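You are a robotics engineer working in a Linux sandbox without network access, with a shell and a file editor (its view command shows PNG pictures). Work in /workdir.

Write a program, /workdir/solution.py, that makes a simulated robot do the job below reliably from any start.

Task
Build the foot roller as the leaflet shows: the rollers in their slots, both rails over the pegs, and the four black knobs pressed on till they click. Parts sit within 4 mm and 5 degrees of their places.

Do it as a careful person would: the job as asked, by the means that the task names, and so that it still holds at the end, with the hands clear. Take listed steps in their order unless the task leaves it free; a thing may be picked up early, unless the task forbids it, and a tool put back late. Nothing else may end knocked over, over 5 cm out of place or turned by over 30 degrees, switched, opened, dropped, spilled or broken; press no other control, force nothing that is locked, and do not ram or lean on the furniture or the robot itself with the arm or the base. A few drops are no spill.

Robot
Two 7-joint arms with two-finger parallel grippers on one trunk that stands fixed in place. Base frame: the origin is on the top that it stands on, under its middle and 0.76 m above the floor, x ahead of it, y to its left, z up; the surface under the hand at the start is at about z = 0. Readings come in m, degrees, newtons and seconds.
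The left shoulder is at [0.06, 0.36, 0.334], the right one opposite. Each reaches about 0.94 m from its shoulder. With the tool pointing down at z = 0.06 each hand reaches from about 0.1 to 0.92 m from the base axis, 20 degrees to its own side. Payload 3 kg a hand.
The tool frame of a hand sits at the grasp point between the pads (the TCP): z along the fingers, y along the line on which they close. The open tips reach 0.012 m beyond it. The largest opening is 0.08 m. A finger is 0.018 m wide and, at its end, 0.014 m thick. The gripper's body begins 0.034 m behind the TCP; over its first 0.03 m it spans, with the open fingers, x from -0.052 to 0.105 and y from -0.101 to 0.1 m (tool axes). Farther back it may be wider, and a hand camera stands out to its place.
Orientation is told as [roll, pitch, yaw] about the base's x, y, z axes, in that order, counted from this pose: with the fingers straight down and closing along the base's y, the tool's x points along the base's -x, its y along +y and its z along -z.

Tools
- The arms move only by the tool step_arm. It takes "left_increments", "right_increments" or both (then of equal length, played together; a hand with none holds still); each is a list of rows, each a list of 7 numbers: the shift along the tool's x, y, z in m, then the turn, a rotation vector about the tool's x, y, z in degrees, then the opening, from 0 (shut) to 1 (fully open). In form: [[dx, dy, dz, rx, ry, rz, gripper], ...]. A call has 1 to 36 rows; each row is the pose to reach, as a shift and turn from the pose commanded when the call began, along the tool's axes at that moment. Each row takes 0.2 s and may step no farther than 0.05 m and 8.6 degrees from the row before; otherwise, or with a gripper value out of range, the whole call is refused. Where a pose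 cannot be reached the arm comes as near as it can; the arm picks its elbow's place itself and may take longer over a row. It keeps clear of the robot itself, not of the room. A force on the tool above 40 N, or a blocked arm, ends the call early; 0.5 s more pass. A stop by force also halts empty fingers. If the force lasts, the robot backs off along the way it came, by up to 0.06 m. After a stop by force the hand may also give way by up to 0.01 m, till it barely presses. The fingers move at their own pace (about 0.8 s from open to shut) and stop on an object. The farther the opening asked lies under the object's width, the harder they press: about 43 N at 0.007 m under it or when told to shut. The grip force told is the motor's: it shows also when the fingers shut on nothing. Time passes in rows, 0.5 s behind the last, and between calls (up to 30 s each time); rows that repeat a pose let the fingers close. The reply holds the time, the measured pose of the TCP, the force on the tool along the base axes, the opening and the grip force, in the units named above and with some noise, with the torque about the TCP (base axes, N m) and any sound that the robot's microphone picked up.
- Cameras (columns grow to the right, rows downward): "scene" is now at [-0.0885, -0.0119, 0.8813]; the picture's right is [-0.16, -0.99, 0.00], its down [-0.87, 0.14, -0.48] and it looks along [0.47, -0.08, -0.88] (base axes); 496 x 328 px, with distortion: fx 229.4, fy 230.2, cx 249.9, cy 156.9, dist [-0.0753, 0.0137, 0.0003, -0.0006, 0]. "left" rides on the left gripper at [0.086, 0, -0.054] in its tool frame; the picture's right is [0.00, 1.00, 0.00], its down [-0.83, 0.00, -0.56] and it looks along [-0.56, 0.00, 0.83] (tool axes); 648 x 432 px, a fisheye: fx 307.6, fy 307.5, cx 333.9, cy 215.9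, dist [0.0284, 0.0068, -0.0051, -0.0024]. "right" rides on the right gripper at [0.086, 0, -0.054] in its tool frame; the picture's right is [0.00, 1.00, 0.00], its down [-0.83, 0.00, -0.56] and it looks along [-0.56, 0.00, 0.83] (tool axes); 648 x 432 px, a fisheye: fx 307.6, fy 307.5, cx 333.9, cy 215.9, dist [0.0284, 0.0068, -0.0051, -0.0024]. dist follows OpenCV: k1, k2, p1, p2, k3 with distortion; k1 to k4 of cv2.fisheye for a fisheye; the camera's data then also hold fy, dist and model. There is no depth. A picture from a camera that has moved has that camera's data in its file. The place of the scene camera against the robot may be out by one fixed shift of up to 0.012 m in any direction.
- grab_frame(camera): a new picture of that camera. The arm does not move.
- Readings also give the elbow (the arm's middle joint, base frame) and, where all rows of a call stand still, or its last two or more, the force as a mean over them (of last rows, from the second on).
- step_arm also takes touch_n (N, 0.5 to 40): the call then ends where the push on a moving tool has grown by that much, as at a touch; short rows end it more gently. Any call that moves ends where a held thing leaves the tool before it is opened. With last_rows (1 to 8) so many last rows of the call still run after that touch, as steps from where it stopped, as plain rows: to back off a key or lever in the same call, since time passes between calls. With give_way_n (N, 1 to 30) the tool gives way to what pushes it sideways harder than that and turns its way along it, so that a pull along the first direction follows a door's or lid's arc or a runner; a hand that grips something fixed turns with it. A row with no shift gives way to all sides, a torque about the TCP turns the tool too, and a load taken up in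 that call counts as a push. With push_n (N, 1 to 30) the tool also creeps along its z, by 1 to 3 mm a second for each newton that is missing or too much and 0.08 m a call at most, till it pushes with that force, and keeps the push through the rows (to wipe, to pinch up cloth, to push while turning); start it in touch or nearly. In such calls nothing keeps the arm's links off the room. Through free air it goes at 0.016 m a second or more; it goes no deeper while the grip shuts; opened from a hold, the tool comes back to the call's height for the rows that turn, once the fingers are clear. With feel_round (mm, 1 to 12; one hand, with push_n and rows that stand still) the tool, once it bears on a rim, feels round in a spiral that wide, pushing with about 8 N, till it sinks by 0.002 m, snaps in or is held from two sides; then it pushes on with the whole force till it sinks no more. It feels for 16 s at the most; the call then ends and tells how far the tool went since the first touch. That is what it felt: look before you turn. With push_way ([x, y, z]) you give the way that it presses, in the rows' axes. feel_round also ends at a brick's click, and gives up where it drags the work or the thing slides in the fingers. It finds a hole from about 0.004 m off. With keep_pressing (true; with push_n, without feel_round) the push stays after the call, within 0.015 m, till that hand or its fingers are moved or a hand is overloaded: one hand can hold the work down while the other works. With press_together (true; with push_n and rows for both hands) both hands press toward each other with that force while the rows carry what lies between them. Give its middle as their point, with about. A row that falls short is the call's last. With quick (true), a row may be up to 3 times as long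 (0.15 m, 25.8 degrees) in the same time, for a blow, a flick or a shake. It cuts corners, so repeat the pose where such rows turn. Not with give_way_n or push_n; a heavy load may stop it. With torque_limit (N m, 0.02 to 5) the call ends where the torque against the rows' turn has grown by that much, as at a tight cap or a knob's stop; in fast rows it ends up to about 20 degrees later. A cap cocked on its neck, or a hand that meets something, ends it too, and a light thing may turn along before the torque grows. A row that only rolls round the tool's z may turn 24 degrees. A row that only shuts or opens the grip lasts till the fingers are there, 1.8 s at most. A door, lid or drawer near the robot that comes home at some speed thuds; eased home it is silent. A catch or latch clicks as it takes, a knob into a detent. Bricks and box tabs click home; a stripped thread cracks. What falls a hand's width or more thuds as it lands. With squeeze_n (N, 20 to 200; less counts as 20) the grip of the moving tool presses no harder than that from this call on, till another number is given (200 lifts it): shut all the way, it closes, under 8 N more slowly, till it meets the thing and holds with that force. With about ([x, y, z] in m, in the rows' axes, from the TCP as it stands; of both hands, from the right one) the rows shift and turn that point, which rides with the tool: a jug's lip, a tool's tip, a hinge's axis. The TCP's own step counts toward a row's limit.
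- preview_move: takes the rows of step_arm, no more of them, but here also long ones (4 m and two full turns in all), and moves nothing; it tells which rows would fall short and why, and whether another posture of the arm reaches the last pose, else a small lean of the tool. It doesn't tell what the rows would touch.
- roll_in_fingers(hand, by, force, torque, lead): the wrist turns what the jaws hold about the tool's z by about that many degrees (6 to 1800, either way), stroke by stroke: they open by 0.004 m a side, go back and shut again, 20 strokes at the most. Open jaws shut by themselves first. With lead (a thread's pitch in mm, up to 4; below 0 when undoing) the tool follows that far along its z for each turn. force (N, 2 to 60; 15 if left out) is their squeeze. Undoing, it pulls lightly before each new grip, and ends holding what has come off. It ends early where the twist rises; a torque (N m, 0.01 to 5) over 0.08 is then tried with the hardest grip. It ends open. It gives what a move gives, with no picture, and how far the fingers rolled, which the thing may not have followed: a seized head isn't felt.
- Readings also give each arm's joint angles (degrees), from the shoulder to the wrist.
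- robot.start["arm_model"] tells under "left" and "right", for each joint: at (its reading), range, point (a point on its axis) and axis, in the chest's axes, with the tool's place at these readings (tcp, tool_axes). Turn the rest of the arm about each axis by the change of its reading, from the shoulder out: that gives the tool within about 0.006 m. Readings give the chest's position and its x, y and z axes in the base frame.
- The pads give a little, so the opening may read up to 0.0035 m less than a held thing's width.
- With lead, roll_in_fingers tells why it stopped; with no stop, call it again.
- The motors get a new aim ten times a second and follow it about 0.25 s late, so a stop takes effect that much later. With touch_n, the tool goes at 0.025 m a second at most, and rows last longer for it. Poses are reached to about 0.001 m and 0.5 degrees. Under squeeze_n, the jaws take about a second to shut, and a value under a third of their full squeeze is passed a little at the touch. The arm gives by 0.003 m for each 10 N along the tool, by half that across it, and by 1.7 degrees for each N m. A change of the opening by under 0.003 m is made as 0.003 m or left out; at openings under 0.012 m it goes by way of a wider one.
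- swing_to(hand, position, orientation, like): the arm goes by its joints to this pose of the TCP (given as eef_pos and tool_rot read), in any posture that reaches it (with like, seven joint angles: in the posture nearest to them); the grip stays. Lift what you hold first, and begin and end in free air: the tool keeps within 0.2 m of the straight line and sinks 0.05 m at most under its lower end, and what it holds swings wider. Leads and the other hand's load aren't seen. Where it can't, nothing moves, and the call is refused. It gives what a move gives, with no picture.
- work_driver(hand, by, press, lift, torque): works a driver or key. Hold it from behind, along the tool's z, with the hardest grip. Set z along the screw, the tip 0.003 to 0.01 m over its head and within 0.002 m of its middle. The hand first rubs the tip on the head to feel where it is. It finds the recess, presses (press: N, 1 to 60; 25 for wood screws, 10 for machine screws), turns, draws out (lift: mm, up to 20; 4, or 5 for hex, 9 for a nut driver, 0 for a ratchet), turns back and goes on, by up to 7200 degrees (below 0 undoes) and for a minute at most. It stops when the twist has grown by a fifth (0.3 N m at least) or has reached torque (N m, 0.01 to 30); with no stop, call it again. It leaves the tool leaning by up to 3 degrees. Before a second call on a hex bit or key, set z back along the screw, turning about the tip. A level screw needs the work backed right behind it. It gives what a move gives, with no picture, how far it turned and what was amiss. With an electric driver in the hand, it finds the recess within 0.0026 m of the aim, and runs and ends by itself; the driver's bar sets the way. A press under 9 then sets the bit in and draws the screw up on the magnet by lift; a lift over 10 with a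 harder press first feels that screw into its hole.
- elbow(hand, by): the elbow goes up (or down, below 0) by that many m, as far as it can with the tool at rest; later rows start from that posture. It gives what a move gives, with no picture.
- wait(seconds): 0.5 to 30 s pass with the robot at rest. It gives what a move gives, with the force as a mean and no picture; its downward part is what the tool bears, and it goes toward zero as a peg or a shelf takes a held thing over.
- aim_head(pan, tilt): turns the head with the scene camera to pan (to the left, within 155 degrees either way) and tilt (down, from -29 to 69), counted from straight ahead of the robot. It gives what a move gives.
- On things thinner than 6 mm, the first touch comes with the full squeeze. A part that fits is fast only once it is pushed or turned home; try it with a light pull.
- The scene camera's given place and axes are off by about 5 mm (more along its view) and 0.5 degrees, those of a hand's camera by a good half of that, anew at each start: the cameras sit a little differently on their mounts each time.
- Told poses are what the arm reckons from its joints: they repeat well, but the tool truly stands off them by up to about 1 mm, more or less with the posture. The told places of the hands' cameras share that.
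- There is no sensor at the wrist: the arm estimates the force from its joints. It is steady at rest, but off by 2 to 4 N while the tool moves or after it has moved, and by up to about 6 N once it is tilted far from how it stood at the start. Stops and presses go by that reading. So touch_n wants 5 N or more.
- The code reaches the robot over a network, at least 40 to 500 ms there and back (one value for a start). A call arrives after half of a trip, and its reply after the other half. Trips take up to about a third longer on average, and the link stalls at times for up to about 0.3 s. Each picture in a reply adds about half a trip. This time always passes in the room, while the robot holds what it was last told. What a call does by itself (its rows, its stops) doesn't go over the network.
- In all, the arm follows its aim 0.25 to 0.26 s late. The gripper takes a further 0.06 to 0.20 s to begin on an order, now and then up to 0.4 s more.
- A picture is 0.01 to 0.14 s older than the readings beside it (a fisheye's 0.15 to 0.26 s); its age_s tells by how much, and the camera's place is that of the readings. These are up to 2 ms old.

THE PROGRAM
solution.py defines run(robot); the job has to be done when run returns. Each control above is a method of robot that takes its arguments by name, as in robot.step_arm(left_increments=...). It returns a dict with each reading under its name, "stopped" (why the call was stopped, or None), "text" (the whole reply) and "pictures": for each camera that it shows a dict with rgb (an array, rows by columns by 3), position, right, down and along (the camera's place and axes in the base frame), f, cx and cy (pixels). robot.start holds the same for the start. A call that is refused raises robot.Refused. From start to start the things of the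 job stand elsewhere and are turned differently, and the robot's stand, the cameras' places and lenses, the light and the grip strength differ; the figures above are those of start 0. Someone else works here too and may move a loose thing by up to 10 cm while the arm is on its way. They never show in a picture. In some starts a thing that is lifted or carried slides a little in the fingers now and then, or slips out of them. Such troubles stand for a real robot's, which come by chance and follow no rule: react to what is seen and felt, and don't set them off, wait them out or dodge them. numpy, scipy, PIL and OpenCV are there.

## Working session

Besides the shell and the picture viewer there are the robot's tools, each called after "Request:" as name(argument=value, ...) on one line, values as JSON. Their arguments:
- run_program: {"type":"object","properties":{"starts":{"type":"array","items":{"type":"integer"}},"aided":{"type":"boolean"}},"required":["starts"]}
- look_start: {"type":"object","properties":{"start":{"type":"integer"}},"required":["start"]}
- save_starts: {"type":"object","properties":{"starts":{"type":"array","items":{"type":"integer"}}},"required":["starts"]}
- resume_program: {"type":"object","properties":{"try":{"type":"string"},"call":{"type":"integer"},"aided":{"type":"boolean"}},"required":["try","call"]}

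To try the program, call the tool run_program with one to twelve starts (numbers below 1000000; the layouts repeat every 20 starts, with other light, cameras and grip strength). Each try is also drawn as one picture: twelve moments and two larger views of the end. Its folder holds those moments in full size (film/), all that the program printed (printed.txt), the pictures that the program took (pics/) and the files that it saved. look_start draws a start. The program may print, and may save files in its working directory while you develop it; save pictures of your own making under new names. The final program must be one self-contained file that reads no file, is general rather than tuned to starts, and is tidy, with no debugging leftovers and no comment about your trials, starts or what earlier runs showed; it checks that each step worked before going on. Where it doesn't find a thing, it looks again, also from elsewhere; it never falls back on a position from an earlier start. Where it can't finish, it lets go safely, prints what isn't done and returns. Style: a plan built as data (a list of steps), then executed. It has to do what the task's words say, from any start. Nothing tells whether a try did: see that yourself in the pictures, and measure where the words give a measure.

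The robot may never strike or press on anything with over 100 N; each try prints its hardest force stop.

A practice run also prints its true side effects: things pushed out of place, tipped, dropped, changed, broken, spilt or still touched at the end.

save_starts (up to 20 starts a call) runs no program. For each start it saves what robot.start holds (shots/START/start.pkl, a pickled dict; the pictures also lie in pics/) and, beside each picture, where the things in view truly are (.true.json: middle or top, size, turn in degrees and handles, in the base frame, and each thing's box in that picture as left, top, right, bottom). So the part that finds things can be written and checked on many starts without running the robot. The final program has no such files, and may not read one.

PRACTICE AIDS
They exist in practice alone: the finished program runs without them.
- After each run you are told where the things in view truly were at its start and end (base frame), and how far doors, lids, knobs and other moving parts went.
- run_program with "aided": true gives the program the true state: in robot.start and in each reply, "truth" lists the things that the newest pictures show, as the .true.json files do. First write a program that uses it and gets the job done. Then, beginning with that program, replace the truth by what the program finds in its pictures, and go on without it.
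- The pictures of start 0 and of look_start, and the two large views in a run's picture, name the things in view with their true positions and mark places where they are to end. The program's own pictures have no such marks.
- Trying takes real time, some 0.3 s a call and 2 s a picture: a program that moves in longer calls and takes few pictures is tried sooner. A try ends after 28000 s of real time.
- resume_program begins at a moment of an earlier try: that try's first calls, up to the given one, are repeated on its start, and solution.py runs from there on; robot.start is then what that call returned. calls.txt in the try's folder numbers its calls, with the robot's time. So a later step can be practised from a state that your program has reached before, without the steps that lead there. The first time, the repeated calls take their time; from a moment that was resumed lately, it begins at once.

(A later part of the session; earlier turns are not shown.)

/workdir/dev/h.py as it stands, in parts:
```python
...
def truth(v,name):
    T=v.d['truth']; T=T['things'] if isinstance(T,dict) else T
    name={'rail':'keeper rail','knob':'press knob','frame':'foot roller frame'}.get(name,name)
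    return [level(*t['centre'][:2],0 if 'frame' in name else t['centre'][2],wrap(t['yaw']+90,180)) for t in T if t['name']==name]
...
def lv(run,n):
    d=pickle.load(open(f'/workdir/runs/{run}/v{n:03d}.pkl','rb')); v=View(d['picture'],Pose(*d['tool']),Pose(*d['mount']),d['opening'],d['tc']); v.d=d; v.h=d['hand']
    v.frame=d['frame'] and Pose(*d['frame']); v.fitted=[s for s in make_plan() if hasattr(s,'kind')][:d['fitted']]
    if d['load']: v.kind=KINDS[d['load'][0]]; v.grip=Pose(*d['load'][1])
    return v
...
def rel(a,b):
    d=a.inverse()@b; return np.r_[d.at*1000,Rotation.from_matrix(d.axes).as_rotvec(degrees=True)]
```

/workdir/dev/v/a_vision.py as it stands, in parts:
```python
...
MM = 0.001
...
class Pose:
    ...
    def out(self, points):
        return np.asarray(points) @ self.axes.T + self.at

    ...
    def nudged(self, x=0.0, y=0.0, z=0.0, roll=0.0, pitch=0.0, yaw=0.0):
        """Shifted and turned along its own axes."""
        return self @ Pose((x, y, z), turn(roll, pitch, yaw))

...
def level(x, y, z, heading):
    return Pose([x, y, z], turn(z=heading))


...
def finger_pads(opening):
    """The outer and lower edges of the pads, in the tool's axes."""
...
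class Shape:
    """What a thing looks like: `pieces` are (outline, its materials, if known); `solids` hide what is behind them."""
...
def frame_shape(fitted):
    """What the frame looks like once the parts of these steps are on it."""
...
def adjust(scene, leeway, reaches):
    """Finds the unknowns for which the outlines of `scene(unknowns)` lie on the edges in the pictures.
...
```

```bash
cd /workdir/dev; cat v/c_arm.py; cat shim.py; cat mk.sh; cat h.py; cat lg.sh
```

```text
# ---------------------------------------------------------------- the arms

class Trouble(Exception):
    """Something did not go as it should."""


DOWN = Pose(axes=turn(y=180))
FULL_OPENING = 0.08
CARRY_HEIGHT = 0.135
MIDDLE = level(0.33, -0.06, 0.25, 0) @ DOWN


class Arm:
    """One arm with its gripper and its camera."""

    def __init__(self, robot, name, readings):
        self.robot, self.name, self.readings = robot, name, readings
        self.side = 1 if name == 'left' else -1
        self.shoulder = np.array([0.06, self.side * 0.36])
        self.asked_opening = FULL_OPENING
        picture = robot.start['pictures'][name]
        axes = Rotation.from_matrix(np.transpose([picture[axis] for axis in ('right', 'down', 'along')]))
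        self.mount = self.pose.inverse() @ Pose(picture['position'], axes.as_matrix())
        self.table_colour = None

    @property
    def pose(self):
        turned = Rotation.from_euler('xyz', self.readings[f'{self.name}_tool_rot'], degrees=True)
        return Pose(self.readings[f'{self.name}_eef_pos'], turned.as_matrix()) @ DOWN

    @property
    def opening(self):
        return self.readings[f'{self.name}_opening']

    @property
    def holds_something(self):
        return self.asked_opening == 0 and self.opening > 6 * MM

    def is_at_ease(self, pose):
        return 0.29 < np.linalg.norm(pose.at[:2] - self.shoulder) < 0.78

    def wrist_heading(self, pose):
        """The pose's heading, unwrapped into the range that the wrist has at that place."""
        x, y = pose.at[:2] - self.shoulder
        middle = np.degrees(np.arctan2(y, x)) - 45 * self.side
        return middle + wrap(pose.heading - middle)

    def path(self, start, goal, stride, swing=8):
        first, last = self.wrist_heading(start), self.wrist_heading(goal)
        unturned = turn(z=-first) @ start.axes
        tilt = Rotation.from_matrix(unturned.T @ turn(z=-last) @ goal.axes).as_rotvec(degrees=True)
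        count = 1 + int(max(start.distance(goal) / stride, (abs(last - first) + np.linalg.norm(tilt)) / swing))
        return [Pose(start.at + t * (goal.at - start.at),
                     turn(z=first + t * (last - first)) @ unturned @ turn(*(t * tilt)))
                for t in np.arange(1, count + 1) / count]

    def increments(self, poses):
        moves = [self.pose.inverse() @ pose for pose in poses]
        rows = [[*move.at.tolist(), *Rotation.from_matrix(move.axes).as_rotvec(degrees=True).tolist(),
                 float(self.asked_opening / FULL_OPENING)] for move in moves]
        return {f'{self.name}_increments': rows}

    def play(self, poses, **limits):
        reply = self.robot.step_arm(**self.increments(poses), **limits)
        self.readings.update(reply)
        return reply

    def move(self, goal, stride=0.045, **limits):
        """Goes towards the goal, as far as it gets, and gives the last reply."""
        for _ in range(4):
            poses = self.path(self.pose, goal, stride)
            reply = self.play([*poses, goal][:20], **limits)
            if reply['stopped'] or len(poses) < 20:
                break
        return reply

    def go(self, goal, stride=0.045, **limits):
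        """Goes to the goal and makes sure that it got there."""
        stopped = self.move(goal, stride, **limits)['stopped']
        if not stopped and self.pose.distance(goal) > 2.5 * MM:
            stopped = self.move(goal, stride, **limits)['stopped']
        if stopped or self.pose.distance(goal) > 3 * MM or self.pose.angle(goal) > 2:
            raise Trouble(f'the {self.name} hand did not get to its goal: {stopped or "out of reach"}')

    def rise(self):
        if self.pose.at[2] < CARRY_HEIGHT - 0.01:
            self.go(self.pose.at_height(CARRY_HEIGHT), 0.02)

    def travel(self, goal):
        """Goes up, across and down to the goal."""
        self.rise()
        if goal.at[2] < CARRY_HEIGHT:
            self.go(goal.at_height(CARRY_HEIGHT))
        self.go(goal, 0.045 if goal.at[2] >= CARRY_HEIGHT else 0.02)

    def reaches(self, goal):
        poses = [*self.path(self.pose, goal.at_height(CARRY_HEIGHT), 0.2, 45), goal]
        return not any('fall short' in key for key in self.robot.preview_move(**self.increments(poses)))

    def set_opening(self, opening):
        self.asked_opening = opening
        self.play([self.pose] * 4)

    def park(self):
        self.move(self.pose.at_height(max(self.pose.at[2], 0.38)))
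        self.move(level(0.45, self.side * 0.42, 0.55, 0) @ DOWN)
        self.readings.update(self.robot.elbow(hand=self.name, by=0.2))

    def look(self):
        picture = self.robot.grab_frame(camera=self.name)['pictures'][self.name]
        view = View(picture, self.pose, self.mount, self.opening, self.table_colour)
        self.table_colour = view.table_colour
        return view


# ================= development only
import pickle as _pk, time as _tm
np.set_printoptions(precision=1, suppress=True, linewidth=200)
_run, _fit, _look, _play = run, fit, Arm.look, Arm.play
_S = {'n': 0, 'truth': None}
_NAMES = {'rail': 'keeper rail', 'knob': 'press knob', 'frame': 'foot roller frame'}
def _name(shape):
    for k in (BEADED, KNOBBLY, RIBBED, RAIL, KNOB):
        if k.shape is shape: return k.name
    return 'frame'
def fit(views, shape, guesses, leeway, reaches, load=()):
    p, q = _fit(views, shape, guesses, leeway, reaches, load)
    if p is None: print('   fit none'); return p, q
    import sys
    f = sys._getframe(1); who = f.f_code.co_name
    if who in ('fit_frame', '<listcomp>'): who = f.f_back.f_code.co_name
    n = _name(shape); T = getattr(views[-1], 'truth', None); err = ''
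    if T:
        ts = [t for t in T if t['name'] == _NAMES.get(n, n)]
        if ts:
            t = min(ts, key=lambda t: np.linalg.norm(t['centre'] - p.at)); c = np.array(t['centre']) * [1, 1, n != 'frame']
            err = 'err %s %.1f' % ((p.at - c) * 1000, wrap(p.heading - t['yaw'] - 90, 180) if n != 'knob' else 0)
    g = guesses[0].inverse() @ p
    print('   v%d %s %s q%.2f at %s h%.1f d %s %s %s' % (views[-1].n, who, n, q, p.at * 1000, p.heading, g.at * 1000, Rotation.from_matrix(g.axes).as_rotvec(degrees=True), err))
    return p, q
def _look2(self):
    r = self.robot.grab_frame(camera=self.name); pic = r['pictures'][self.name]
    v = View(pic, self.pose, self.mount, self.opening, self.table_colour); self.table_colour = v.table_colour
    _S['n'] += 1; v.n = _S['n']; T = r.get('truth'); v.truth = T['things'] if isinstance(T, dict) else T
    B = _S['B']; P = lambda p: None if p is None else (p.at, p.axes)
    _pk.dump(dict(picture=pic, tool=P(v.tool), mount=P(v.mount), opening=v.opening, tc=v.table_colour, truth=v.truth, hand=self.name, t=self.readings['t'],
                  frame=P(B.frame), fitted=len(B.fitted), load=B.load and (B.load.kind.name, P(B.load.grip))), open('v%03d.pkl' % v.n, 'wb'))
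    return v
Arm.look = _look2
def _play2(self, poses, **limits):
    r = _play(self, poses, **limits); h = self.name
    extra = [l for l in r['text'].split('\n') if l and not l.startswith(('t:', 'left_', 'right_', 'chest', 'head', 'stops so', 'stopped in')) and 'joints allow' not in l]
    if limits or r['stopped'] or extra or self.pose.distance(poses[-1]) > 0.0015 or len(poses) == 4 and poses[0] is poses[3]:
        print('   t%.0f %s %s at %s off %s F %s op %.1f %s %s' % (r['t'], h[0], limits or '', self.pose.at * 1000, (self.pose.at - poses[-1].at) * 1000, r[h + '_wrist_force'], self.opening * 1000, (r['stopped'] or '')[:60], ' | '.join(extra)[:300]))
    return r
Arm.play = _play2
_init, _lo, _cg = Builder.__init__, Builder.lower, Builder.choose_grip
def _wrap(cls):
    do = cls.do
    def do2(self, b):
        print('STEP', self, 't', b.arms['left'].readings['t']); return do(self, b)
    cls.do = do2
for _c in (Calibrate, Place, Inspect): _wrap(_c)
def _init2(self, robot):
    _init(self, robot); _S['B'] = self
def _lo2(self, seat):
    ok = _lo(self, seat); print('   lower' if ok else 'lower', ok, self.load.kind.name, self.offset_from(seat) * 1000); return ok
def _cg2(self, step, part):
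    p, g, s = _cg(self, step, part); print('   grip', self.arm.name, 'h%.0f' % p.heading, 'lean %.0f' % g.angle(DOWN), 'seat h%.0f' % s.heading, self.arm.readings[self.arm.name + '_joint angles']); return p, g, s
Builder.__init__, Builder.lower, Builder.choose_grip = _init2, _lo2, _cg2
def run(robot):
    import sys
    out, sys.stdout = sys.stdout, open('log.txt', 'w', buffering=1)
    try: _run(robot)
    finally:
        sys.stdout = out
        L = open('log.txt').read().split('\n')
        print('\n'.join(l[:200] for l in L if l and not l.startswith(('   ', 'STEP'))), '\nend t', _S['B'].arms['left'].readings['t'], 'views', _S['n'])
#!/bin/bash
# mk.sh dev|final
cd /workdir/dev; cat v/[a-y]_*.py > ../solution.py; [ "$1" = dev ] && cat shim.py >> ../solution.py; python -m py_compile ../solution.py && wc -l ../solution.py; awk 'length>120{print FILENAME": "FNR" long"}' v/*.py
import sys,pickle,glob,os,time,json
import numpy as np,cv2
np.set_printoptions(precision=1,suppress=True,linewidth=200)
exec(''.join(open(f).read() for f in sorted(glob.glob('/workdir/dev/v/[a-y]_*.py'))))
M0=Pose([0.086,0,-0.054],Rotation.from_matrix(np.array([[0,1,0],[-0.8268,0,-0.5625],[-0.5625,0,0.8268]]).T).as_matrix())
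def tp(d,h): return Pose(d[h+'_eef_pos'],Rotation.from_euler('xyz',d[h+'_tool_rot'],degrees=True).as_matrix()@np.diag([-1.,1,-1]))
def gv(run,name,mount=None,tc=None):
    d=pickle.load(open(f'/workdir/runs/{run}/{name}.pkl','rb')); h=list(d['pictures'])[0]
    v=View(d['pictures'][h],tp(d,h),mount or M0,d[h+'_opening'],tc); v.d=d; v.h=h; return v
def truth(v,name):
    T=v.d['truth']; T=T['things'] if isinstance(T,dict) else T
    name={'rail':'keeper rail','knob':'press knob','frame':'foot roller frame'}.get(name,name)
    return [level(*t['centre'][:2],0 if 'frame' in name else t['centre'][2],wrap(t['yaw']+90,180)) for t in T if t['name']==name]
def overlay(v,items,s=2,crop=None):
    im=cv2.resize(np.clip(v.lens['rgb']*1.4,0,255).astype(np.uint8),None,fx=s,fy=s,interpolation=cv2.INTER_CUBIC); allp=[]
    for shape,pose,load in items:
        for P,px,n,mat in trace(v,shape,pose,v.mount,load):
            if not len(P): continue
            off,w=v.edges(px,n,3,mat); allp.append(px)
            for p,nn,o,ww in zip(px,n,off,w):
                a=tuple(int(round(x*16)) for x in (p+0.5)*s-0.5); b=tuple(int(round(x*16)) for x in (p+nn*o+0.5)*s-0.5)
                if ww>0.2: cv2.line(im,a,b,(255,255,0),1,cv2.LINE_AA,4)
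                cv2.circle(im,a,14,(0,255,255) if ww>0.2 else (255,0,255),-1,cv2.LINE_AA,4)
    im=im[::-1,::-1]
    if crop: x,y,w,h=[int(c*s) for c in crop]; im=im[y:y+h,x:x+w]
    return np.ascontiguousarray(im)
def sheet(ims,cols,f='/workdir/pics/m.png'):
    ims=list(ims)
    while len(ims)%cols: ims.append(ims[0]*0)
    cv2.imwrite(f,np.vstack([np.hstack(ims[i:i+cols]) for i in range(0,len(ims),cols)])[...,::-1])
KINDS={k.name:k for k in (BEADED,KNOBBLY,RIBBED,RAIL,KNOB)}
def lv(run,n):
    d=pickle.load(open(f'/workdir/runs/{run}/v{n:03d}.pkl','rb')); v=View(d['picture'],Pose(*d['tool']),Pose(*d['mount']),d['opening'],d['tc']); v.d=d; v.h=d['hand']
    v.frame=d['frame'] and Pose(*d['frame']); v.fitted=[s for s in make_plan() if hasattr(s,'kind')][:d['fitted']]
    if d['load']: v.kind=KINDS[d['load'][0]]; v.grip=Pose(*d['load'][1])
    return v
def near(v,kind,p=None): return min(truth(v,kind.name),key=lambda t:t.distance(p or v.tool))
def rel(a,b):
    d=a.inverse()@b; return np.r_[d.at*1000,Rotation.from_matrix(d.axes).as_rotvec(degrees=True)]
#!/bin/bash
# lg.sh run from-pattern count
grep -v "find_parts.* q0\.[0-3]" /workdir/runs/$1/log.txt | sed 's/stopped in row \([0-9]*\) ([a-z]* hand): the force on the tool changed/touch@\1/; s/  */ /g; s/-0\. /0 /g; s/ 0\. / 0 /g; s/\[ /[/g; s/ \]/]/g' | grep -A${3:-60} -m1 -- "$2" | cut -c1-${4:-170}
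```

```bash
cd /workdir/dev; cat v/d_build.py
```

```text
# ---------------------------------------------------------------- the job

# Places from which the hand camera sees the table: x, y, z and heading.
LOOKOUTS = [(0.23, -0.08, 0.33, 0), (0.36, -0.08, 0.33, 180), (0.25, 0.08, 0.3, 0), (0.27, -0.24, 0.3, 0)]
ATTEMPTS = 4
COARSE, FINE = (14, 10, 6, 4, 3), (10, 6, 4, 3, 2)


@dataclass(frozen=True, eq=False)
class Calibrate:
    """A step of the plan: learn how one hand's camera sits on its mount."""
    hand: str

    def __str__(self):
        return f'calibrating the {self.hand} camera'

    def do(self, builder):
        builder.calibrate(builder.arms[self.hand])


@dataclass(frozen=True, eq=False)
class Place:
    """A step of the plan: bring a part to its seat, given in the frame's axes."""
    kind: Kind
    seat: Pose

    def __str__(self):
        return f'the {self.kind.name} at {self.seat.at[0] / MM:+.0f}, {self.seat.at[1] / MM:+.0f} mm on the frame'

    def do(self, builder):
        builder.place(self)


@dataclass(frozen=True, eq=False)
class Inspect:
    """A step of the plan: see that all that was fitted so far is in its place."""
    what: str

    def __str__(self):
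        return f'inspecting {self.what}'

    def do(self, builder):
        builder.inspect()


@dataclass
class Load:
    """A part in the hand: its `grip` is its pose in the tool's axes, its `origin` where it lay."""
    kind: Kind
    grip: Pose
    origin: Pose


class Builder:
    """Carries out the steps and keeps track of the frame and the parts."""

    def __init__(self, robot):
        readings = dict(robot.start)
        self.robot = robot
        self.arms = {name: Arm(robot, name, readings) for name in ('left', 'right')}
        self.arm = self.frame = self.load = None
        self.done, self.sighted = [], {}

    @property
    def fitted(self):
        return [step for step in self.done if isinstance(step, Place)]

    def use(self, arm):
        """Makes this arm the working one, with the other parked."""
        if arm is not self.arm:
            for other in [self.arm] if self.arm else self.arms.values():
                other.park()
            self.arm = arm
            arm.move(MIDDLE.at_height(0.36))

    # ---- seeing

    def look_round(self):
        """Gives a pair of pictures from one lookout after the other."""
        self.arm.rise()
        for lookout in LOOKOUTS:
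            views = []
            for shift in (0, 0.045):
                self.arm.move((level(*lookout) @ DOWN).shifted(shift, shift))
                views.append(self.arm.look())
            yield views

    def fit_frame(self, views, guesses, leeway, reaches):
        """The frame's pose in these pictures, or None."""
        load = [self.load.kind.solid(self.load.grip, 2 * MM)] if self.load else []
        pose, matched = fit(views, frame_shape(self.fitted), guesses, leeway, reaches, load)
        return pose if matched > 0.6 else None

    def spot_frame(self, views):
        """Searches the whole table for the frame; tells whether it was found."""
        materials = {'wood', 'shaded wood', *(step.kind.material for step in self.fitted)}
        spots = search(views[0], materials, (HALF_LENGTH, WALL_OUTSIDE), 0.03, 2)
        guesses = [spot.at_height(0).nudged(x) for spot in spots for x in (0, -0.018, 0.018)]
        frame = self.fit_frame(views, guesses, (0.015, 0.015, 2 * MM, 0.2, 0.2, 3), COARSE)
        self.frame = frame or self.frame
        return frame is not None

    def find_frame(self):
        for views in self.look_round():
            if self.spot_frame(views):
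                return views
        raise Trouble('the frame is nowhere to be seen')

    def track_frame(self, view):
        """The frame's pose in a close picture, or None if it is no longer where it was."""
        guess = level(*self.frame.at[:2], 0, self.frame.heading)
        return self.fit_frame([view], [guess], (5 * MM, 5 * MM, MM, 0.3, 0.3, 2), (16, *FINE))

    def find_parts(self, kind):
        """The loose parts of this kind: any that lie on the frame first, then the nearest."""
        for views in self.look_round():
            self.spot_frame(views)
            seats = [self.frame @ step.seat for step in self.fitted if step.kind is kind]
            found = []
            for spot in search(views[0], [kind.material], np.maximum(kind.half[:2], 0.011), kind.stored, 7):
                guesses = [views[0].in_line(spot, height) for height in (kind.stored, 0.04, 0.06)]
                pose, matched = fit(views, kind.shape, guesses, self.leeway(kind, 0.01, MM, 4), COARSE)
                if matched > 0.45 and all(pose.distance(other) > 0.01 for other in seats + [p for p, _ in found]):
                    found.append((pose, matched))
            if found:
                best = max(matched for _, matched in found)
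                poses = [pose for pose, matched in found if matched > 0.75 * best or self.is_on_frame(pose)]
                return sorted(poses, key=lambda pose: (not self.is_on_frame(pose), pose.at[0]))
        raise Trouble(f'no loose {kind.name} is to be seen')

    def is_on_frame(self, pose):
        return all(abs(self.frame.into(pose.at)[:2]) < (HALF_LENGTH, WALL_OUTSIDE))

    @staticmethod
    def leeway(kind, sideways, upward, turned):
        turned = 0.01 if kind.is_round else turned
        return sideways, sideways, upward, 0.01, turned / 4, turned

    def sharpen(self, kind, views, guesses, upward):
        """The exact pose of a loose part, from close by."""
        pose, matched = fit(views, kind.shape, guesses, self.leeway(kind, 4 * MM, upward, 2), COARSE)
        if matched < 0.45:
            raise Trouble(f'the {kind.name} is not where it was')
        return pose

    def measure_grip(self, view):
        """Finds how the part lies in the fingers now."""
        if not self.arm.holds_something:
            raise Trouble(f'the {self.load.kind.name} has slipped out')
        kind, expected = self.load.kind, view.tool @ self.load.grip
        if kind.is_round:
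            guesses, leeway = [expected], (2 * MM, 0.3 * MM, 0.5 * MM, 0.01, 0.01, 0.01)
        else:
            guesses = [expected.nudged(x * MM) for x in (0, -5, 5, -10, 10)]
            leeway = 3 * MM, 0.3 * MM, MM, 0.01, 1, 0.3
        pose, matched = fit([view], kind.shape, guesses, leeway, (16, 10, 6, 4, 3))
        if matched < 0.33:
            raise Trouble(f'the {kind.name} lies askew in the fingers')
        self.load.grip = view.tool.inverse() @ pose

    def calibrate(self, arm):
        """Fits the camera's mount to pictures of the frame from three sides and of the finger pads."""
        self.use(arm)
        views = self.find_frame()
        for x, y, z, heading in ((-0.02, 0, 0.17, 0), (0, 0.02, 0.14, 90), (0.02, 0, 0.17, 170)):
            arm.go(self.frame @ level(x, -arm.side * y, z, -arm.side * heading) @ DOWN)
            views.append(arm.look())
        frame, mount, shape = self.frame, arm.mount, frame_shape(self.fitted)
        pads = Shape(((finger_pads(arm.opening), None),))
        leeway = (0.01, 0.01, MM / 2, 0.2, 0.2, 2) + (5 * MM, 5 * MM, 5 * MM, 0.4, 0.4, 0.4)
        for pad_views, reaches in (([], (14, 10, 6, 4)), (views, (6, 4, 3, 2, 2))):
            def scene(x):
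                return ([(view, shape, frame.nudged(*x[:6]), mount.nudged(*x[6:]), ()) for view in views]
                        + [(view, pads, view.tool, mount.nudged(*x[6:]), None) for view in pad_views])
            change, _ = adjust(scene, leeway, reaches)
            frame, mount = frame.nudged(*change[:6]), mount.nudged(*change[6:])
        for view in views:
            view.mount = mount
            if not self.fit_frame([view], [frame], [MM / 100] * 6, [2]):
                raise Trouble('the pictures of the frame disagree')
        self.frame, arm.mount = frame, mount

    # ---- handling

    def choose_grip(self, step, part):
        """Takes an arm that reaches both the part and its seat; gives the part's pose, the grip and the seat."""
        kind = step.kind
        turns, leans = (range(0, 360, 15), (0, 8, 14)) if kind.is_round else ((0, 180), (0,))
        parts = sorted((part.nudged(yaw=yaw) for yaw in turns), key=lambda p: abs(wrap(p.heading - kind.heading)))
        grips = [(Pose((0, 0, kind.grip_height)) @ DOWN).nudged(pitch=-lean).inverse() for lean in leans]
        for arm in sorted(self.arms.values(), key=lambda arm: (not arm.is_at_ease(part), arm.name != kind.hand)):
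            self.use(arm)
            arm.rise()
            for pose, grip in product(parts[:7], grips):
                if arm.reaches(pose @ grip.inverse()):
                    for seat in (step.seat, step.seat.nudged(yaw=180)):
                        if arm.reaches(self.frame @ seat @ grip.inverse()):
                            return pose, grip, seat
        raise Trouble(f'the {kind.name} is out of reach')

    def grasp(self, kind, part, grip):
        """Looks at the part twice on the way down and closes the fingers on it."""
        arm = self.arm
        arm.asked_opening = kind.opening
        arm.travel((part @ grip.inverse()).at_height(CARRY_HEIGHT))
        far = arm.look()
        part = self.sharpen(kind, [far], [part.nudged(x * MM) for x in (0, -6, 6)], MM)
        arm.go((part @ grip.inverse()).shifted(z=0.035), 0.02)
        part = self.sharpen(kind, [far, arm.look()], [part], 3 * MM)
        arm.go((part @ grip.inverse()).shifted(z=0.02), 0.01)
        arm.go(part @ grip.inverse(), 5 * MM, touch_n=10)
        arm.set_opening(0)
        if abs(arm.opening - 2 * kind.half[1]) > 5 * MM:
            arm.set_opening(kind.opening)
            raise Trouble(f'the fingers missed the {kind.name}')
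        self.load = Load(kind, Pose(arm.pose.into(part.at) * (1, 0, 1), grip.axes), part)

    def hold_over(self, seat, height, aside=0.0):
        """The tool's pose that holds the load so far over the seat and outwards from it."""
        return self.frame @ seat.shifted(y=aside * np.sign(seat.at[1]), z=height) @ self.load.grip.inverse()

    def line_up(self, seat):
        """Brings the load to just over its seat, looking at both until they agree."""
        arm, kind = self.arm, self.load.kind
        approach = arm.travel
        for _ in range(ATTEMPTS):
            approach(self.hold_over(seat, kind.lead_in + 0.025, kind.look_aside))
            view = arm.look()
            self.measure_grip(view)
            frame = self.track_frame(view)
            if frame is None:
                self.find_frame()
                approach = arm.travel
                continue
            self.frame, approach = frame, arm.go
            arm.go(self.hold_over(seat, kind.lead_in + 8 * MM), 0.01)
            view = arm.look()
            self.measure_grip(view)
            frame = self.track_frame(view)
            if frame and (frame @ seat).distance(self.frame @ seat) < 2.5 * MM:
                return arm.go(self.hold_over(seat, kind.lead_in + 4 * MM), 0.01)
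        raise Trouble('the frame does not stay in sight')

    def offset_from(self, seat):
        """Where the load is, counted from its seat."""
        return self.frame.into((self.arm.pose @ self.load.grip).at) - seat.at

    def sink(self, seat, depth, stride, force):
        """Goes straight down until the load would be so far under its seat or meets this force."""
        goal = self.arm.pose.shifted(z=-self.offset_from(seat)[2] - depth)
        return self.arm.move(goal, stride, touch_n=force)['text']

    def lower(self, seat):
        """Lowers the load, presses it on if it is to click, and tells whether it is home."""
        kind = self.load.kind
        heard = self.sink(seat, 5 * MM, 3 * MM, 8)
        if not kind.press:
            return self.offset_from(seat)[2] < 2.5 * MM
        for force in (kind.press, kind.press + 7):
            if self.offset_from(seat)[2] > kind.lead_in - 2 * MM:
                return False
            heard += self.sink(seat, 0.016, 2 * MM, force)
            if 'snap' in heard:
                return True
        return self.offset_from(seat)[2] < 1.5 * MM

    def let_go(self):
        self.arm.set_opening(self.load.kind.opening)
        self.load = None

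    def is_seated(self, step, views):
        seat, body = self.frame @ step.seat, Shape(step.kind.shape.pieces[:1])
        pose, matched = fit(views, body, [seat], self.leeway(step.kind, 3 * MM, MM / 2, 2), FINE)
        return matched > 0.3 and pose.distance(seat) < 3.5 * MM and pose.angle(seat) < 3

    def place(self, step):
        kind = step.kind
        if not self.sighted.get(kind):
            self.sighted[kind] = self.find_parts(kind)
        part, grip, seat = self.choose_grip(step, self.sighted[kind].pop(0))
        self.grasp(kind, part, grip)
        for attempt in range(2):
            if attempt or np.linalg.norm(self.offset_from(seat)) > 3 * MM:
                self.line_up(seat)
            if self.lower(seat):
                break
        else:
            raise Trouble(f'the {kind.name} does not go into its seat')
        self.let_go()
        self.done.append(step)
        self.arm.rise()
        if not kind.press:
            view = self.arm.look()
            self.frame = self.track_frame(view) or self.frame
            self.check([step], [view])

    def check(self, steps, views):
        """Takes back any of these steps whose part is not seen in its seat."""
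        amiss = [step for step in steps if not self.is_seated(step, views)]
        self.done = [step for step in self.done if step not in amiss]
        if amiss:
            raise Trouble(f'{amiss[0]} does not sit right')

    def inspect(self):
        self.check(self.fitted, self.find_frame())

    def recover(self):
        """Puts back what the hand still holds and forgets where the loose parts were."""
        arm = self.arm
        self.sighted.clear()
        if self.load and arm.holds_something:
            rest = self.load.origin @ self.load.grip.inverse()
            with suppress(Trouble, self.robot.Refused):
                arm.travel(rest.shifted(z=0.02))
            arm.move(arm.pose.at_height(rest.at[2] - 0.01), 3 * MM, touch_n=8)
        if self.load:
            self.let_go()
        with suppress(Trouble):
            arm.rise()

    def carry_out(self, plan):
        """Keeps doing the first step that is not done, till none is left or one has failed too often."""
        attempts = Counter()
        while (step := next((step for step in plan if step not in self.done), None)) and attempts[step] < ATTEMPTS:
            attempts[step] += 1
            try:
                step.do(self)
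                if step not in self.done:
                    self.done.append(step)
            except (Trouble, self.robot.Refused) as trouble:
                print(f'{step}: {trouble}')
                self.recover()


def make_plan():
    plan = [Calibrate('left'), Calibrate('right')]
    for kind, slot in ((BEADED, 0.5), (KNOBBLY, 1.5), (RIBBED, 2.5)):
        plan += [Place(kind, level(end * slot * SLOT_PITCH, 0, AXLE_HEIGHT, 90)) for end in SIGNS]
    plan += [Inspect('the rollers')]
    plan += [Place(RAIL, level(0, side * PEG_Y, RAIL_HEIGHT, 0)) for side in SIGNS]
    plan += [Place(KNOB, level(end * PEG_X, side * PEG_Y, KNOB_HEIGHT, 90 - 90 * end))
             for end in SIGNS for side in SIGNS]
    return plan + [Inspect('the foot roller')]


def run(robot):
    builder, plan = Builder(robot), make_plan()
    builder.carry_out(plan)
    builder.arm.park()
    for step in plan:
        if step not in builder.done:
            print(f'not done: {step}')
```

```bash
cd /workdir/dev; cat t17.py; cat t15.py; for r in 010_start22 010_start31; do ./lg.sh $r "STEP" 24 190; echo; done
```

```text
from h import *
for r in (21,22,23,26,31,36):
    run=f'010_start{r}'; n=len(glob.glob(f'../runs/{run}/v*.pkl')); last={}
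    for k in range(1,n+1):
        d=pickle.load(open(f'../runs/{run}/v{k:03d}.pkl','rb')); last.setdefault(d['hand'],[]).append(d['mount'])
    for h,m in last.items(): print(r,h,m[0][0]*1000,m[-1][0]*1000,rel(Pose(*m[0]),Pose(*m[-1]))[3:])
ims=[]
for r,n in ((22,3),(22,4),(31,3),(21,3)):
    v=lv(f'010_start{r}',n); v.mount=[lv(f'010_start{r}',k) for k in (51,)][0].mount
    ims.append(overlay(v,[(Shape(((finger_pads(v.opening),None),)),v.tool,None)],2.5,(110,60,420,100)))
sheet(ims,1)
from h import *
class FB(Builder):
    def __init__(s,vs): s.vs=vs; s.done=vs[0].fitted; s.frame=vs[0].frame; s.load=None
    def look_round(s): yield s.vs
for ns,kind in (((11,12),BEADED),((23,24),KNOBBLY),((35,36),RIBBED),((47,48),RAIL),((59,60),RAIL),((83,84),KNOB),((91,92),KNOB)):
    vs=[lv('009_start0',n) for n in ns]; b=FB(vs); t=time.time()
    print(kind.name,[(p.at-near(vs[1],kind,p).at)*1000 for p in b.find_parts(kind)],'%.1fs'%(time.time()-t),[int(b.is_seated(s,vs)) for s in make_plan() if hasattr(s,'kind')])
STEP calibrating the left camera t 0.0
 v2 spot_frame frame q0.93 at [354. -30.2 -3.3] h7.8 d [0.7 -2.3 -3.3] [0 0.1 0.7] err [-3. -1.2 -3.3] -0.2
 v1 calibrate frame q0.89 at [356.8 -28.2 -4.1] h8.1 d [0 0 0.] [0 0 0.] err [-0.2 0.8 -4.1] 0.1
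 v2 calibrate frame q0.84 at [356.8 -28.2 -4.1] h8.1 d [0 0 -0.] [0. 0 0.] err [-0.2 0.8 -4.1] 0.1
 v3 calibrate frame q0.92 at [356.8 -28.2 -4.1] h8.1 d [0 0. -0.] [0 0 -0.] err [-0.2 0.8 -4.1] 0.1
 v4 calibrate frame q0.91 at [356.8 -28.2 -4.1] h8.1 d [0 0. -0.] [0 0 0.] err [-0.2 0.8 -4.1] 0.1
 v5 calibrate frame q0.87 at [356.8 -28.2 -4.1] h8.1 d [0 0 -0.] [0 0 -0.] err [-0.2 0.8 -4.1] 0.1
STEP calibrating the right camera t 29.6
 t38 l at [446.4 398.5 543.7] off [0 -0.2 1.8] F [0.3, -2.2, -0.9] op 79.9 
 v7 spot_frame frame q0.91 at [353.3 -27.8 -1.5] h7.7 d [3.3 -0.2 -1.5] [0. 0 0.5] err [-3.7 1.2 -1.5] -0.3
 v6 calibrate frame q0.85 at [357.4 -28.6 0] h8.0 d [0 0 0.] [0 0 -0.] err [0.4 0.4 0] -0.0
 v7 calibrate frame q0.87 at [357.4 -28.6 0] h8.0 d [0 0. -0.] [0 0 0.] err [0.4 0.4 0] -0.0
 v8 calibrate frame q0.95 at [357.4 -28.6 0] h8.0 d [0 0 -0.] [0 0 -0.] err [0.4 0.4 0] -0.0
 v9 calibrate frame q0.89 at [357.4 -28.6 0] h8.0 d [0. 0 0.] [0 0 -0.] err [0.4 0.4 0] -0.0
 v10 calibrate frame q0.92 at [357.4 -28.6 0] h8.0 d [0 0 -0.] [0 0 0.] err [0.4 0.4 0] -0.0
STEP the beaded roller at -22, +0 mm on the frame t 59.7
 v12 spot_frame frame q0.95 at [357.3 -28.9 0.2] h7.9 d [4.1 -1.4 0.2] [-0.1 0 0.8] err [0.3 0.1 0.2] -0.1
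 v12 find_parts beaded roller q0.72 at [314.1 200. 21.2] h90.4 d [0 -0.1 0.2] [0 -2.1 2.8] err [0.1 5. 0.2] 1.4
 v12 find_parts beaded roller q0.73 at [456. 197.3 21.2] h-89.0 d [-0.3 -2. 0.2] [0 2.1 1.] err [1. 4.3 0.2] 2.0
 v12 find_parts beaded roller q0.44 at [605.1 -157. 59.8] h81.0 d [7.7 73.8 38.8] [0 0 -0.9] err [150.1 -350. 38.8] -8.0
 grip right h90 lean 0 seat h90 [-11.7, -56.0, 57.0, 143.5, 44.9, 79.3, 19.0]
 t80 r at [312.7 200.5 135.3] off [-1.4 0.7 0.3] F [0.6, -0.1, -1.4] op 34.6 
 v13 sharpen beaded roller q0.72 at [314.9 196.6 19.7] h89.4 d [-3.4 -0.8 -1.4] [0 0.7 -1.] err [0.9 1.6 -1.3] 0.4
 v14 sharpen beaded roller q0.72 at [314.7 196.3 21.] h89.2 d [-0.3 0.2 1.3] [0 0.9 -0.2] err [0.7 1.3 0] 0.2
 t87 r {'touch_n': 10} at [314. 196.8 25.5] off [-0.7 0.5 0.5] F [0.3, 1.9, 0.0] op 34.6 

STEP calibrating the left camera t 0.0
 v2 spot_frame frame q0.92 at [411. -89.5 3.2] h1.6 d [13. 1. 3.2] [-0.1 0 -0.6] err [1. -0.5 3.2] 0.6
 v1 calibrate frame q0.84 at [410. -89.4 2.5] h1.1 d [0 0 0.] [0 0 0.] err [0 -0.4 2.5] 0.1
 v2 calibrate frame q0.87 at [410. -89.4 2.5] h1.1 d [0 0 0.] [0 0 0.] err [0 -0.4 2.5] 0.1
 v3 calibrate frame q0.85 at [410. -89.4 2.5] h1.1 d [0 0 -0.] [0 0 0.] err [0 -0.4 2.5] 0.1
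 v4 calibrate frame q0.91 at [410. -89.4 2.5] h1.1 d [0 0 -0.] [0 0 -0.] err [0 -0.4 2.5] 0.1
 v5 calibrate frame q0.88 at [410. -89.4 2.5] h1.1 d [0 0. -0.] [0 0 -0.] err [0 -0.4 2.5] 0.1
STEP calibrating the right camera t 27.9
 t36 l at [448.5 374.3 536.7] off [0.3 0.6 2.2] F [-0.1, -1.3, 0.6] op 80.1 
 v7 spot_frame frame q0.94 at [407.8 -93.3 -0.2] h1.0 d [9.9 0.3 -0.2] [-0.1 0.1 -1.2] err [-2.2 -4.3 -0.2] 0.0
 v6 calibrate frame q0.88 at [409.5 -89.9 -0.2] h1.2 d [0 0 0.] [0 0. -0.] err [-0.5 -0.9 -0.2] 0.2
 v7 calibrate frame q0.87 at [409.5 -89.9 -0.2] h1.2 d [0 0 -0.] [0 0 -0.] err [-0.5 -0.9 -0.2] 0.2
 v8 calibrate frame q0.92 at [409.5 -89.9 -0.2] h1.2 d [0 0 -0.] [0 0 0.] err [-0.5 -0.9 -0.2] 0.2
 v9 calibrate frame q0.90 at [409.5 -89.9 -0.2] h1.2 d [0 0 0.] [0 0 0.] err [-0.5 -0.9 -0.2] 0.2
 v10 calibrate frame q0.91 at [409.5 -89.9 -0.2] h1.2 d [0. 0 0.] [0 0 0.] err [-0.5 -0.9 -0.2] 0.2
STEP the beaded roller at -22, +0 mm on the frame t 55.7
 v12 spot_frame frame q0.93 at [409.9 -90. 0.1] h1.1 d [8.9 0.7 0.1] [0 0.1 -1.1] err [-0.1 -1. 0.1] 0.1
 v12 find_parts beaded roller q0.66 at [303.3 157.7 21.6] h85.2 d [-0.6 1.6 0.6] [0 -2.6 3.3] err [0.3 2.7 0.6] 1.2
 v12 find_parts beaded roller q0.66 at [445.2 144.3 20.5] h83.1 d [-1.8 0.6 -0.5] [0 1.3 1.2] err [1.2 3.3 -0.5] -0.9
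 v12 find_parts beaded roller q0.51 at [642.1 -245.8 60.5] h-82.4 d [-10.2 -43.9 39.5] [0 -0.7 7.6] err [198.1 -386.8 39.5] 13.6
 grip right h85 lean 0 seat h90 [-16.3, -61.2, 58.9, 142.5, 48.8, 83.9, 15.3]
 v13 sharpen beaded roller q0.71 at [303.5 155.6 20.] h84.2 d [-2.1 -0.3 -1.5] [0 1.1 -1.] err [0.5 0.6 -1.] 0.2
 v14 sharpen beaded roller q0.70 at [303.6 155.1 21.6] h84.3 d [-0.4 -0.2 1.6] [0 1.2 0.1] err [0.6 0.1 0.6] 0.3
 t80 r {'touch_n': 10} at [303.3 155.9 25.4] off [-0.3 0.8 -0.2] F [-1.0, -0.4, 0.4] op 34.8 
 t82 r at [303.3 155.9 25.4] off [0. 0 0.] F [-1.1, -0.4, 0.2] op 26.7 
```

```bash
cd /workdir/dev; cat > t18.py <<'E'
from h import *
def cal(views,frame0,pin,padreach):
    mount=views[0].mount; shape=frame_shape([]); frame=level(*frame0.at[:2],0,frame0.heading)
    pads=Shape(((finger_pads(views[-1].opening),None),)); out=[]
    for pad_views,z,reaches in (([],pin,(14,10,6,4)),(views,MM/2,padreach)):
        leeway=(0.01,0.01,z,0.2,0.2,2)+(5*MM,5*MM,5*MM,0.4,0.4,0.4)
        def scene(x):
            return ([(view, shape, frame.nudged(*x[:6]), mount.nudged(*x[6:]), ()) for view in views]
                        + [(view, pads, view.tool, mount.nudged(*x[6:]), None) for view in pad_views])
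        change,m=adjust(scene,leeway,reaches)
        frame,mount=frame.nudged(*change[:6]),mount.nudged(*change[6:]); out.append((frame,mount,m))
    return out
for r in ['009_start0']+[f'010_start{k}' for k in (21,22,23,26,31,36)]:
    L=[l for l in open(f'../runs/{r}/log.txt') if ' calibrate ' in l]
    ns=[int(l.split()[0][1:]) for l in L]
    groups=[ns[i:i+5] for i in range(0,len(ns),5)] if r!='010_start36' else []
    if r=='010_start36': print(ns); groups=[ns[-10:-5],ns[-5:]]
    for g in groups:
        vs=[lv(r,n) for n in g]; f0=vs[-1].frame; T=truth(vs[-1],'frame')[0]
        o=cal(vs,f0,MM/100,(8,6,4,3,2,2))
        print(r,vs[0].h[0],' | '.join('%s %s'%((f.at-T.at)*1000,rel(vs[0].mount,m)) for f,m,_ in o),'pads %.2f'%np.mean(o[1][2][-5:]))
E
OMP_NUM_THREADS=1 python t18.py
```

```text
009_start0 l [-0.3  0.2  0. ] [-3.5  1.   1.9 -0.1 -0.  -0. ] | [-0.4  0.1  0.2] [-3.8  1.2  1.7 -0.1  0.  -0.1] pads 1.00
009_start0 r [-0.   0.5 -0. ] [-5.7  1.9  1.  -0.1  0.2 -0.3] | [-0.1  0.5  0.3] [-5.8  2.5  0.8  0.   0.2 -0.1] pads 0.98
010_start21 l [ 0.5 -0.5  0. ] [ 0.4 -0.8 -0.1  0.2  0.2  0.1] | [ 0.4 -0.5  0.5] [ 0.3 -0.4 -0.5  0.3  0.2  0.1] pads 1.00
010_start21 r [0.2 0.  0. ] [-3.3 -1.3 -1.6 -0.2 -0.1 -0.6] | [0.1 0.  0.3] [-3.2 -1.1 -1.9 -0.2 -0.1 -0.4] pads 0.99
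010_start22 l [-0.2  0.9 -0. ] [-0.3  2.9 -1.3 -0.2  0.3 -0.1] | [-0.2  0.8 -0.1] [-0.2  3.  -1.3 -0.1  0.3 -0.2] pads 0.98
010_start22 r [ 0.5  0.4 -0. ] [-1.1  3.5  0.9 -0.2  0.1 -0.4] | [0.4 0.4 0.1] [-1.2  3.7  0.8 -0.1  0.1 -0.3] pads 1.00
010_start23 l [ 0.1  0.3 -0. ] [ 0.7  1.6 -2.8 -0.3  0.3 -0.2] | [-0.   0.3  0.2] [ 0.4  1.8 -3.  -0.3  0.3 -0.2] pads 1.00
010_start23 r [0.1 0.9 0. ] [0.3 3.  3.3 0.1 0.4 0.1] | [0.1 1.  0.2] [ 0.2  3.1  3.1  0.1  0.4 -0.1] pads 1.00
010_start26 l [-0.4 -0.4  0. ] [-0.9  2.5  2.6  0.   0.1  0.2] | [-0.4 -0.4  0.1] [-1.2  2.4  2.4 -0.   0.2  0. ] pads 0.99
010_start26 r [-0.5  0.   0. ] [ 3.3  1.   3.9  0.1  0.2 -0.1] | [-0.6  0.   0.2] [ 3.6  1.8  3.9  0.2  0.1 -0.1] pads 0.98
010_start31 l [ 0.  -0.4  0. ] [-1.6 -1.8  2.1  0.1  0.2  0.6] | [-0.1 -0.4  0.3] [-1.8 -1.6  1.8  0.   0.3  0.5] pads 1.00
010_start31 r [-0.4 -0.9  0. ] [ 0.5  1.5  1.  -0.   0.4  0.1] | [-0.5 -0.9 -0.1] [ 0.4  1.3  1.  -0.1  0.4  0.1] pads 1.00
[1, 2, 3, 4, 6, 7, 8, 9, 10, 11, 12, 13, 14, 15]
010_start36 l [0.4 0.1 0. ] [-0.3  1.1  2.7 -0.1  0.  -0. ] | [0.3 0.1 0.2] [-0.8  1.4  2.4 -0.   0.1  0. ] pads 0.99
010_start36 r [ 0.7 -0.2  0. ] [-2.1 -1.9  0.8  0.1  0.1  0.1] | [ 0.5 -0.2  0. ] [-1.8 -2.   0.7  0.1  0.   0.2] pads 0.99
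```

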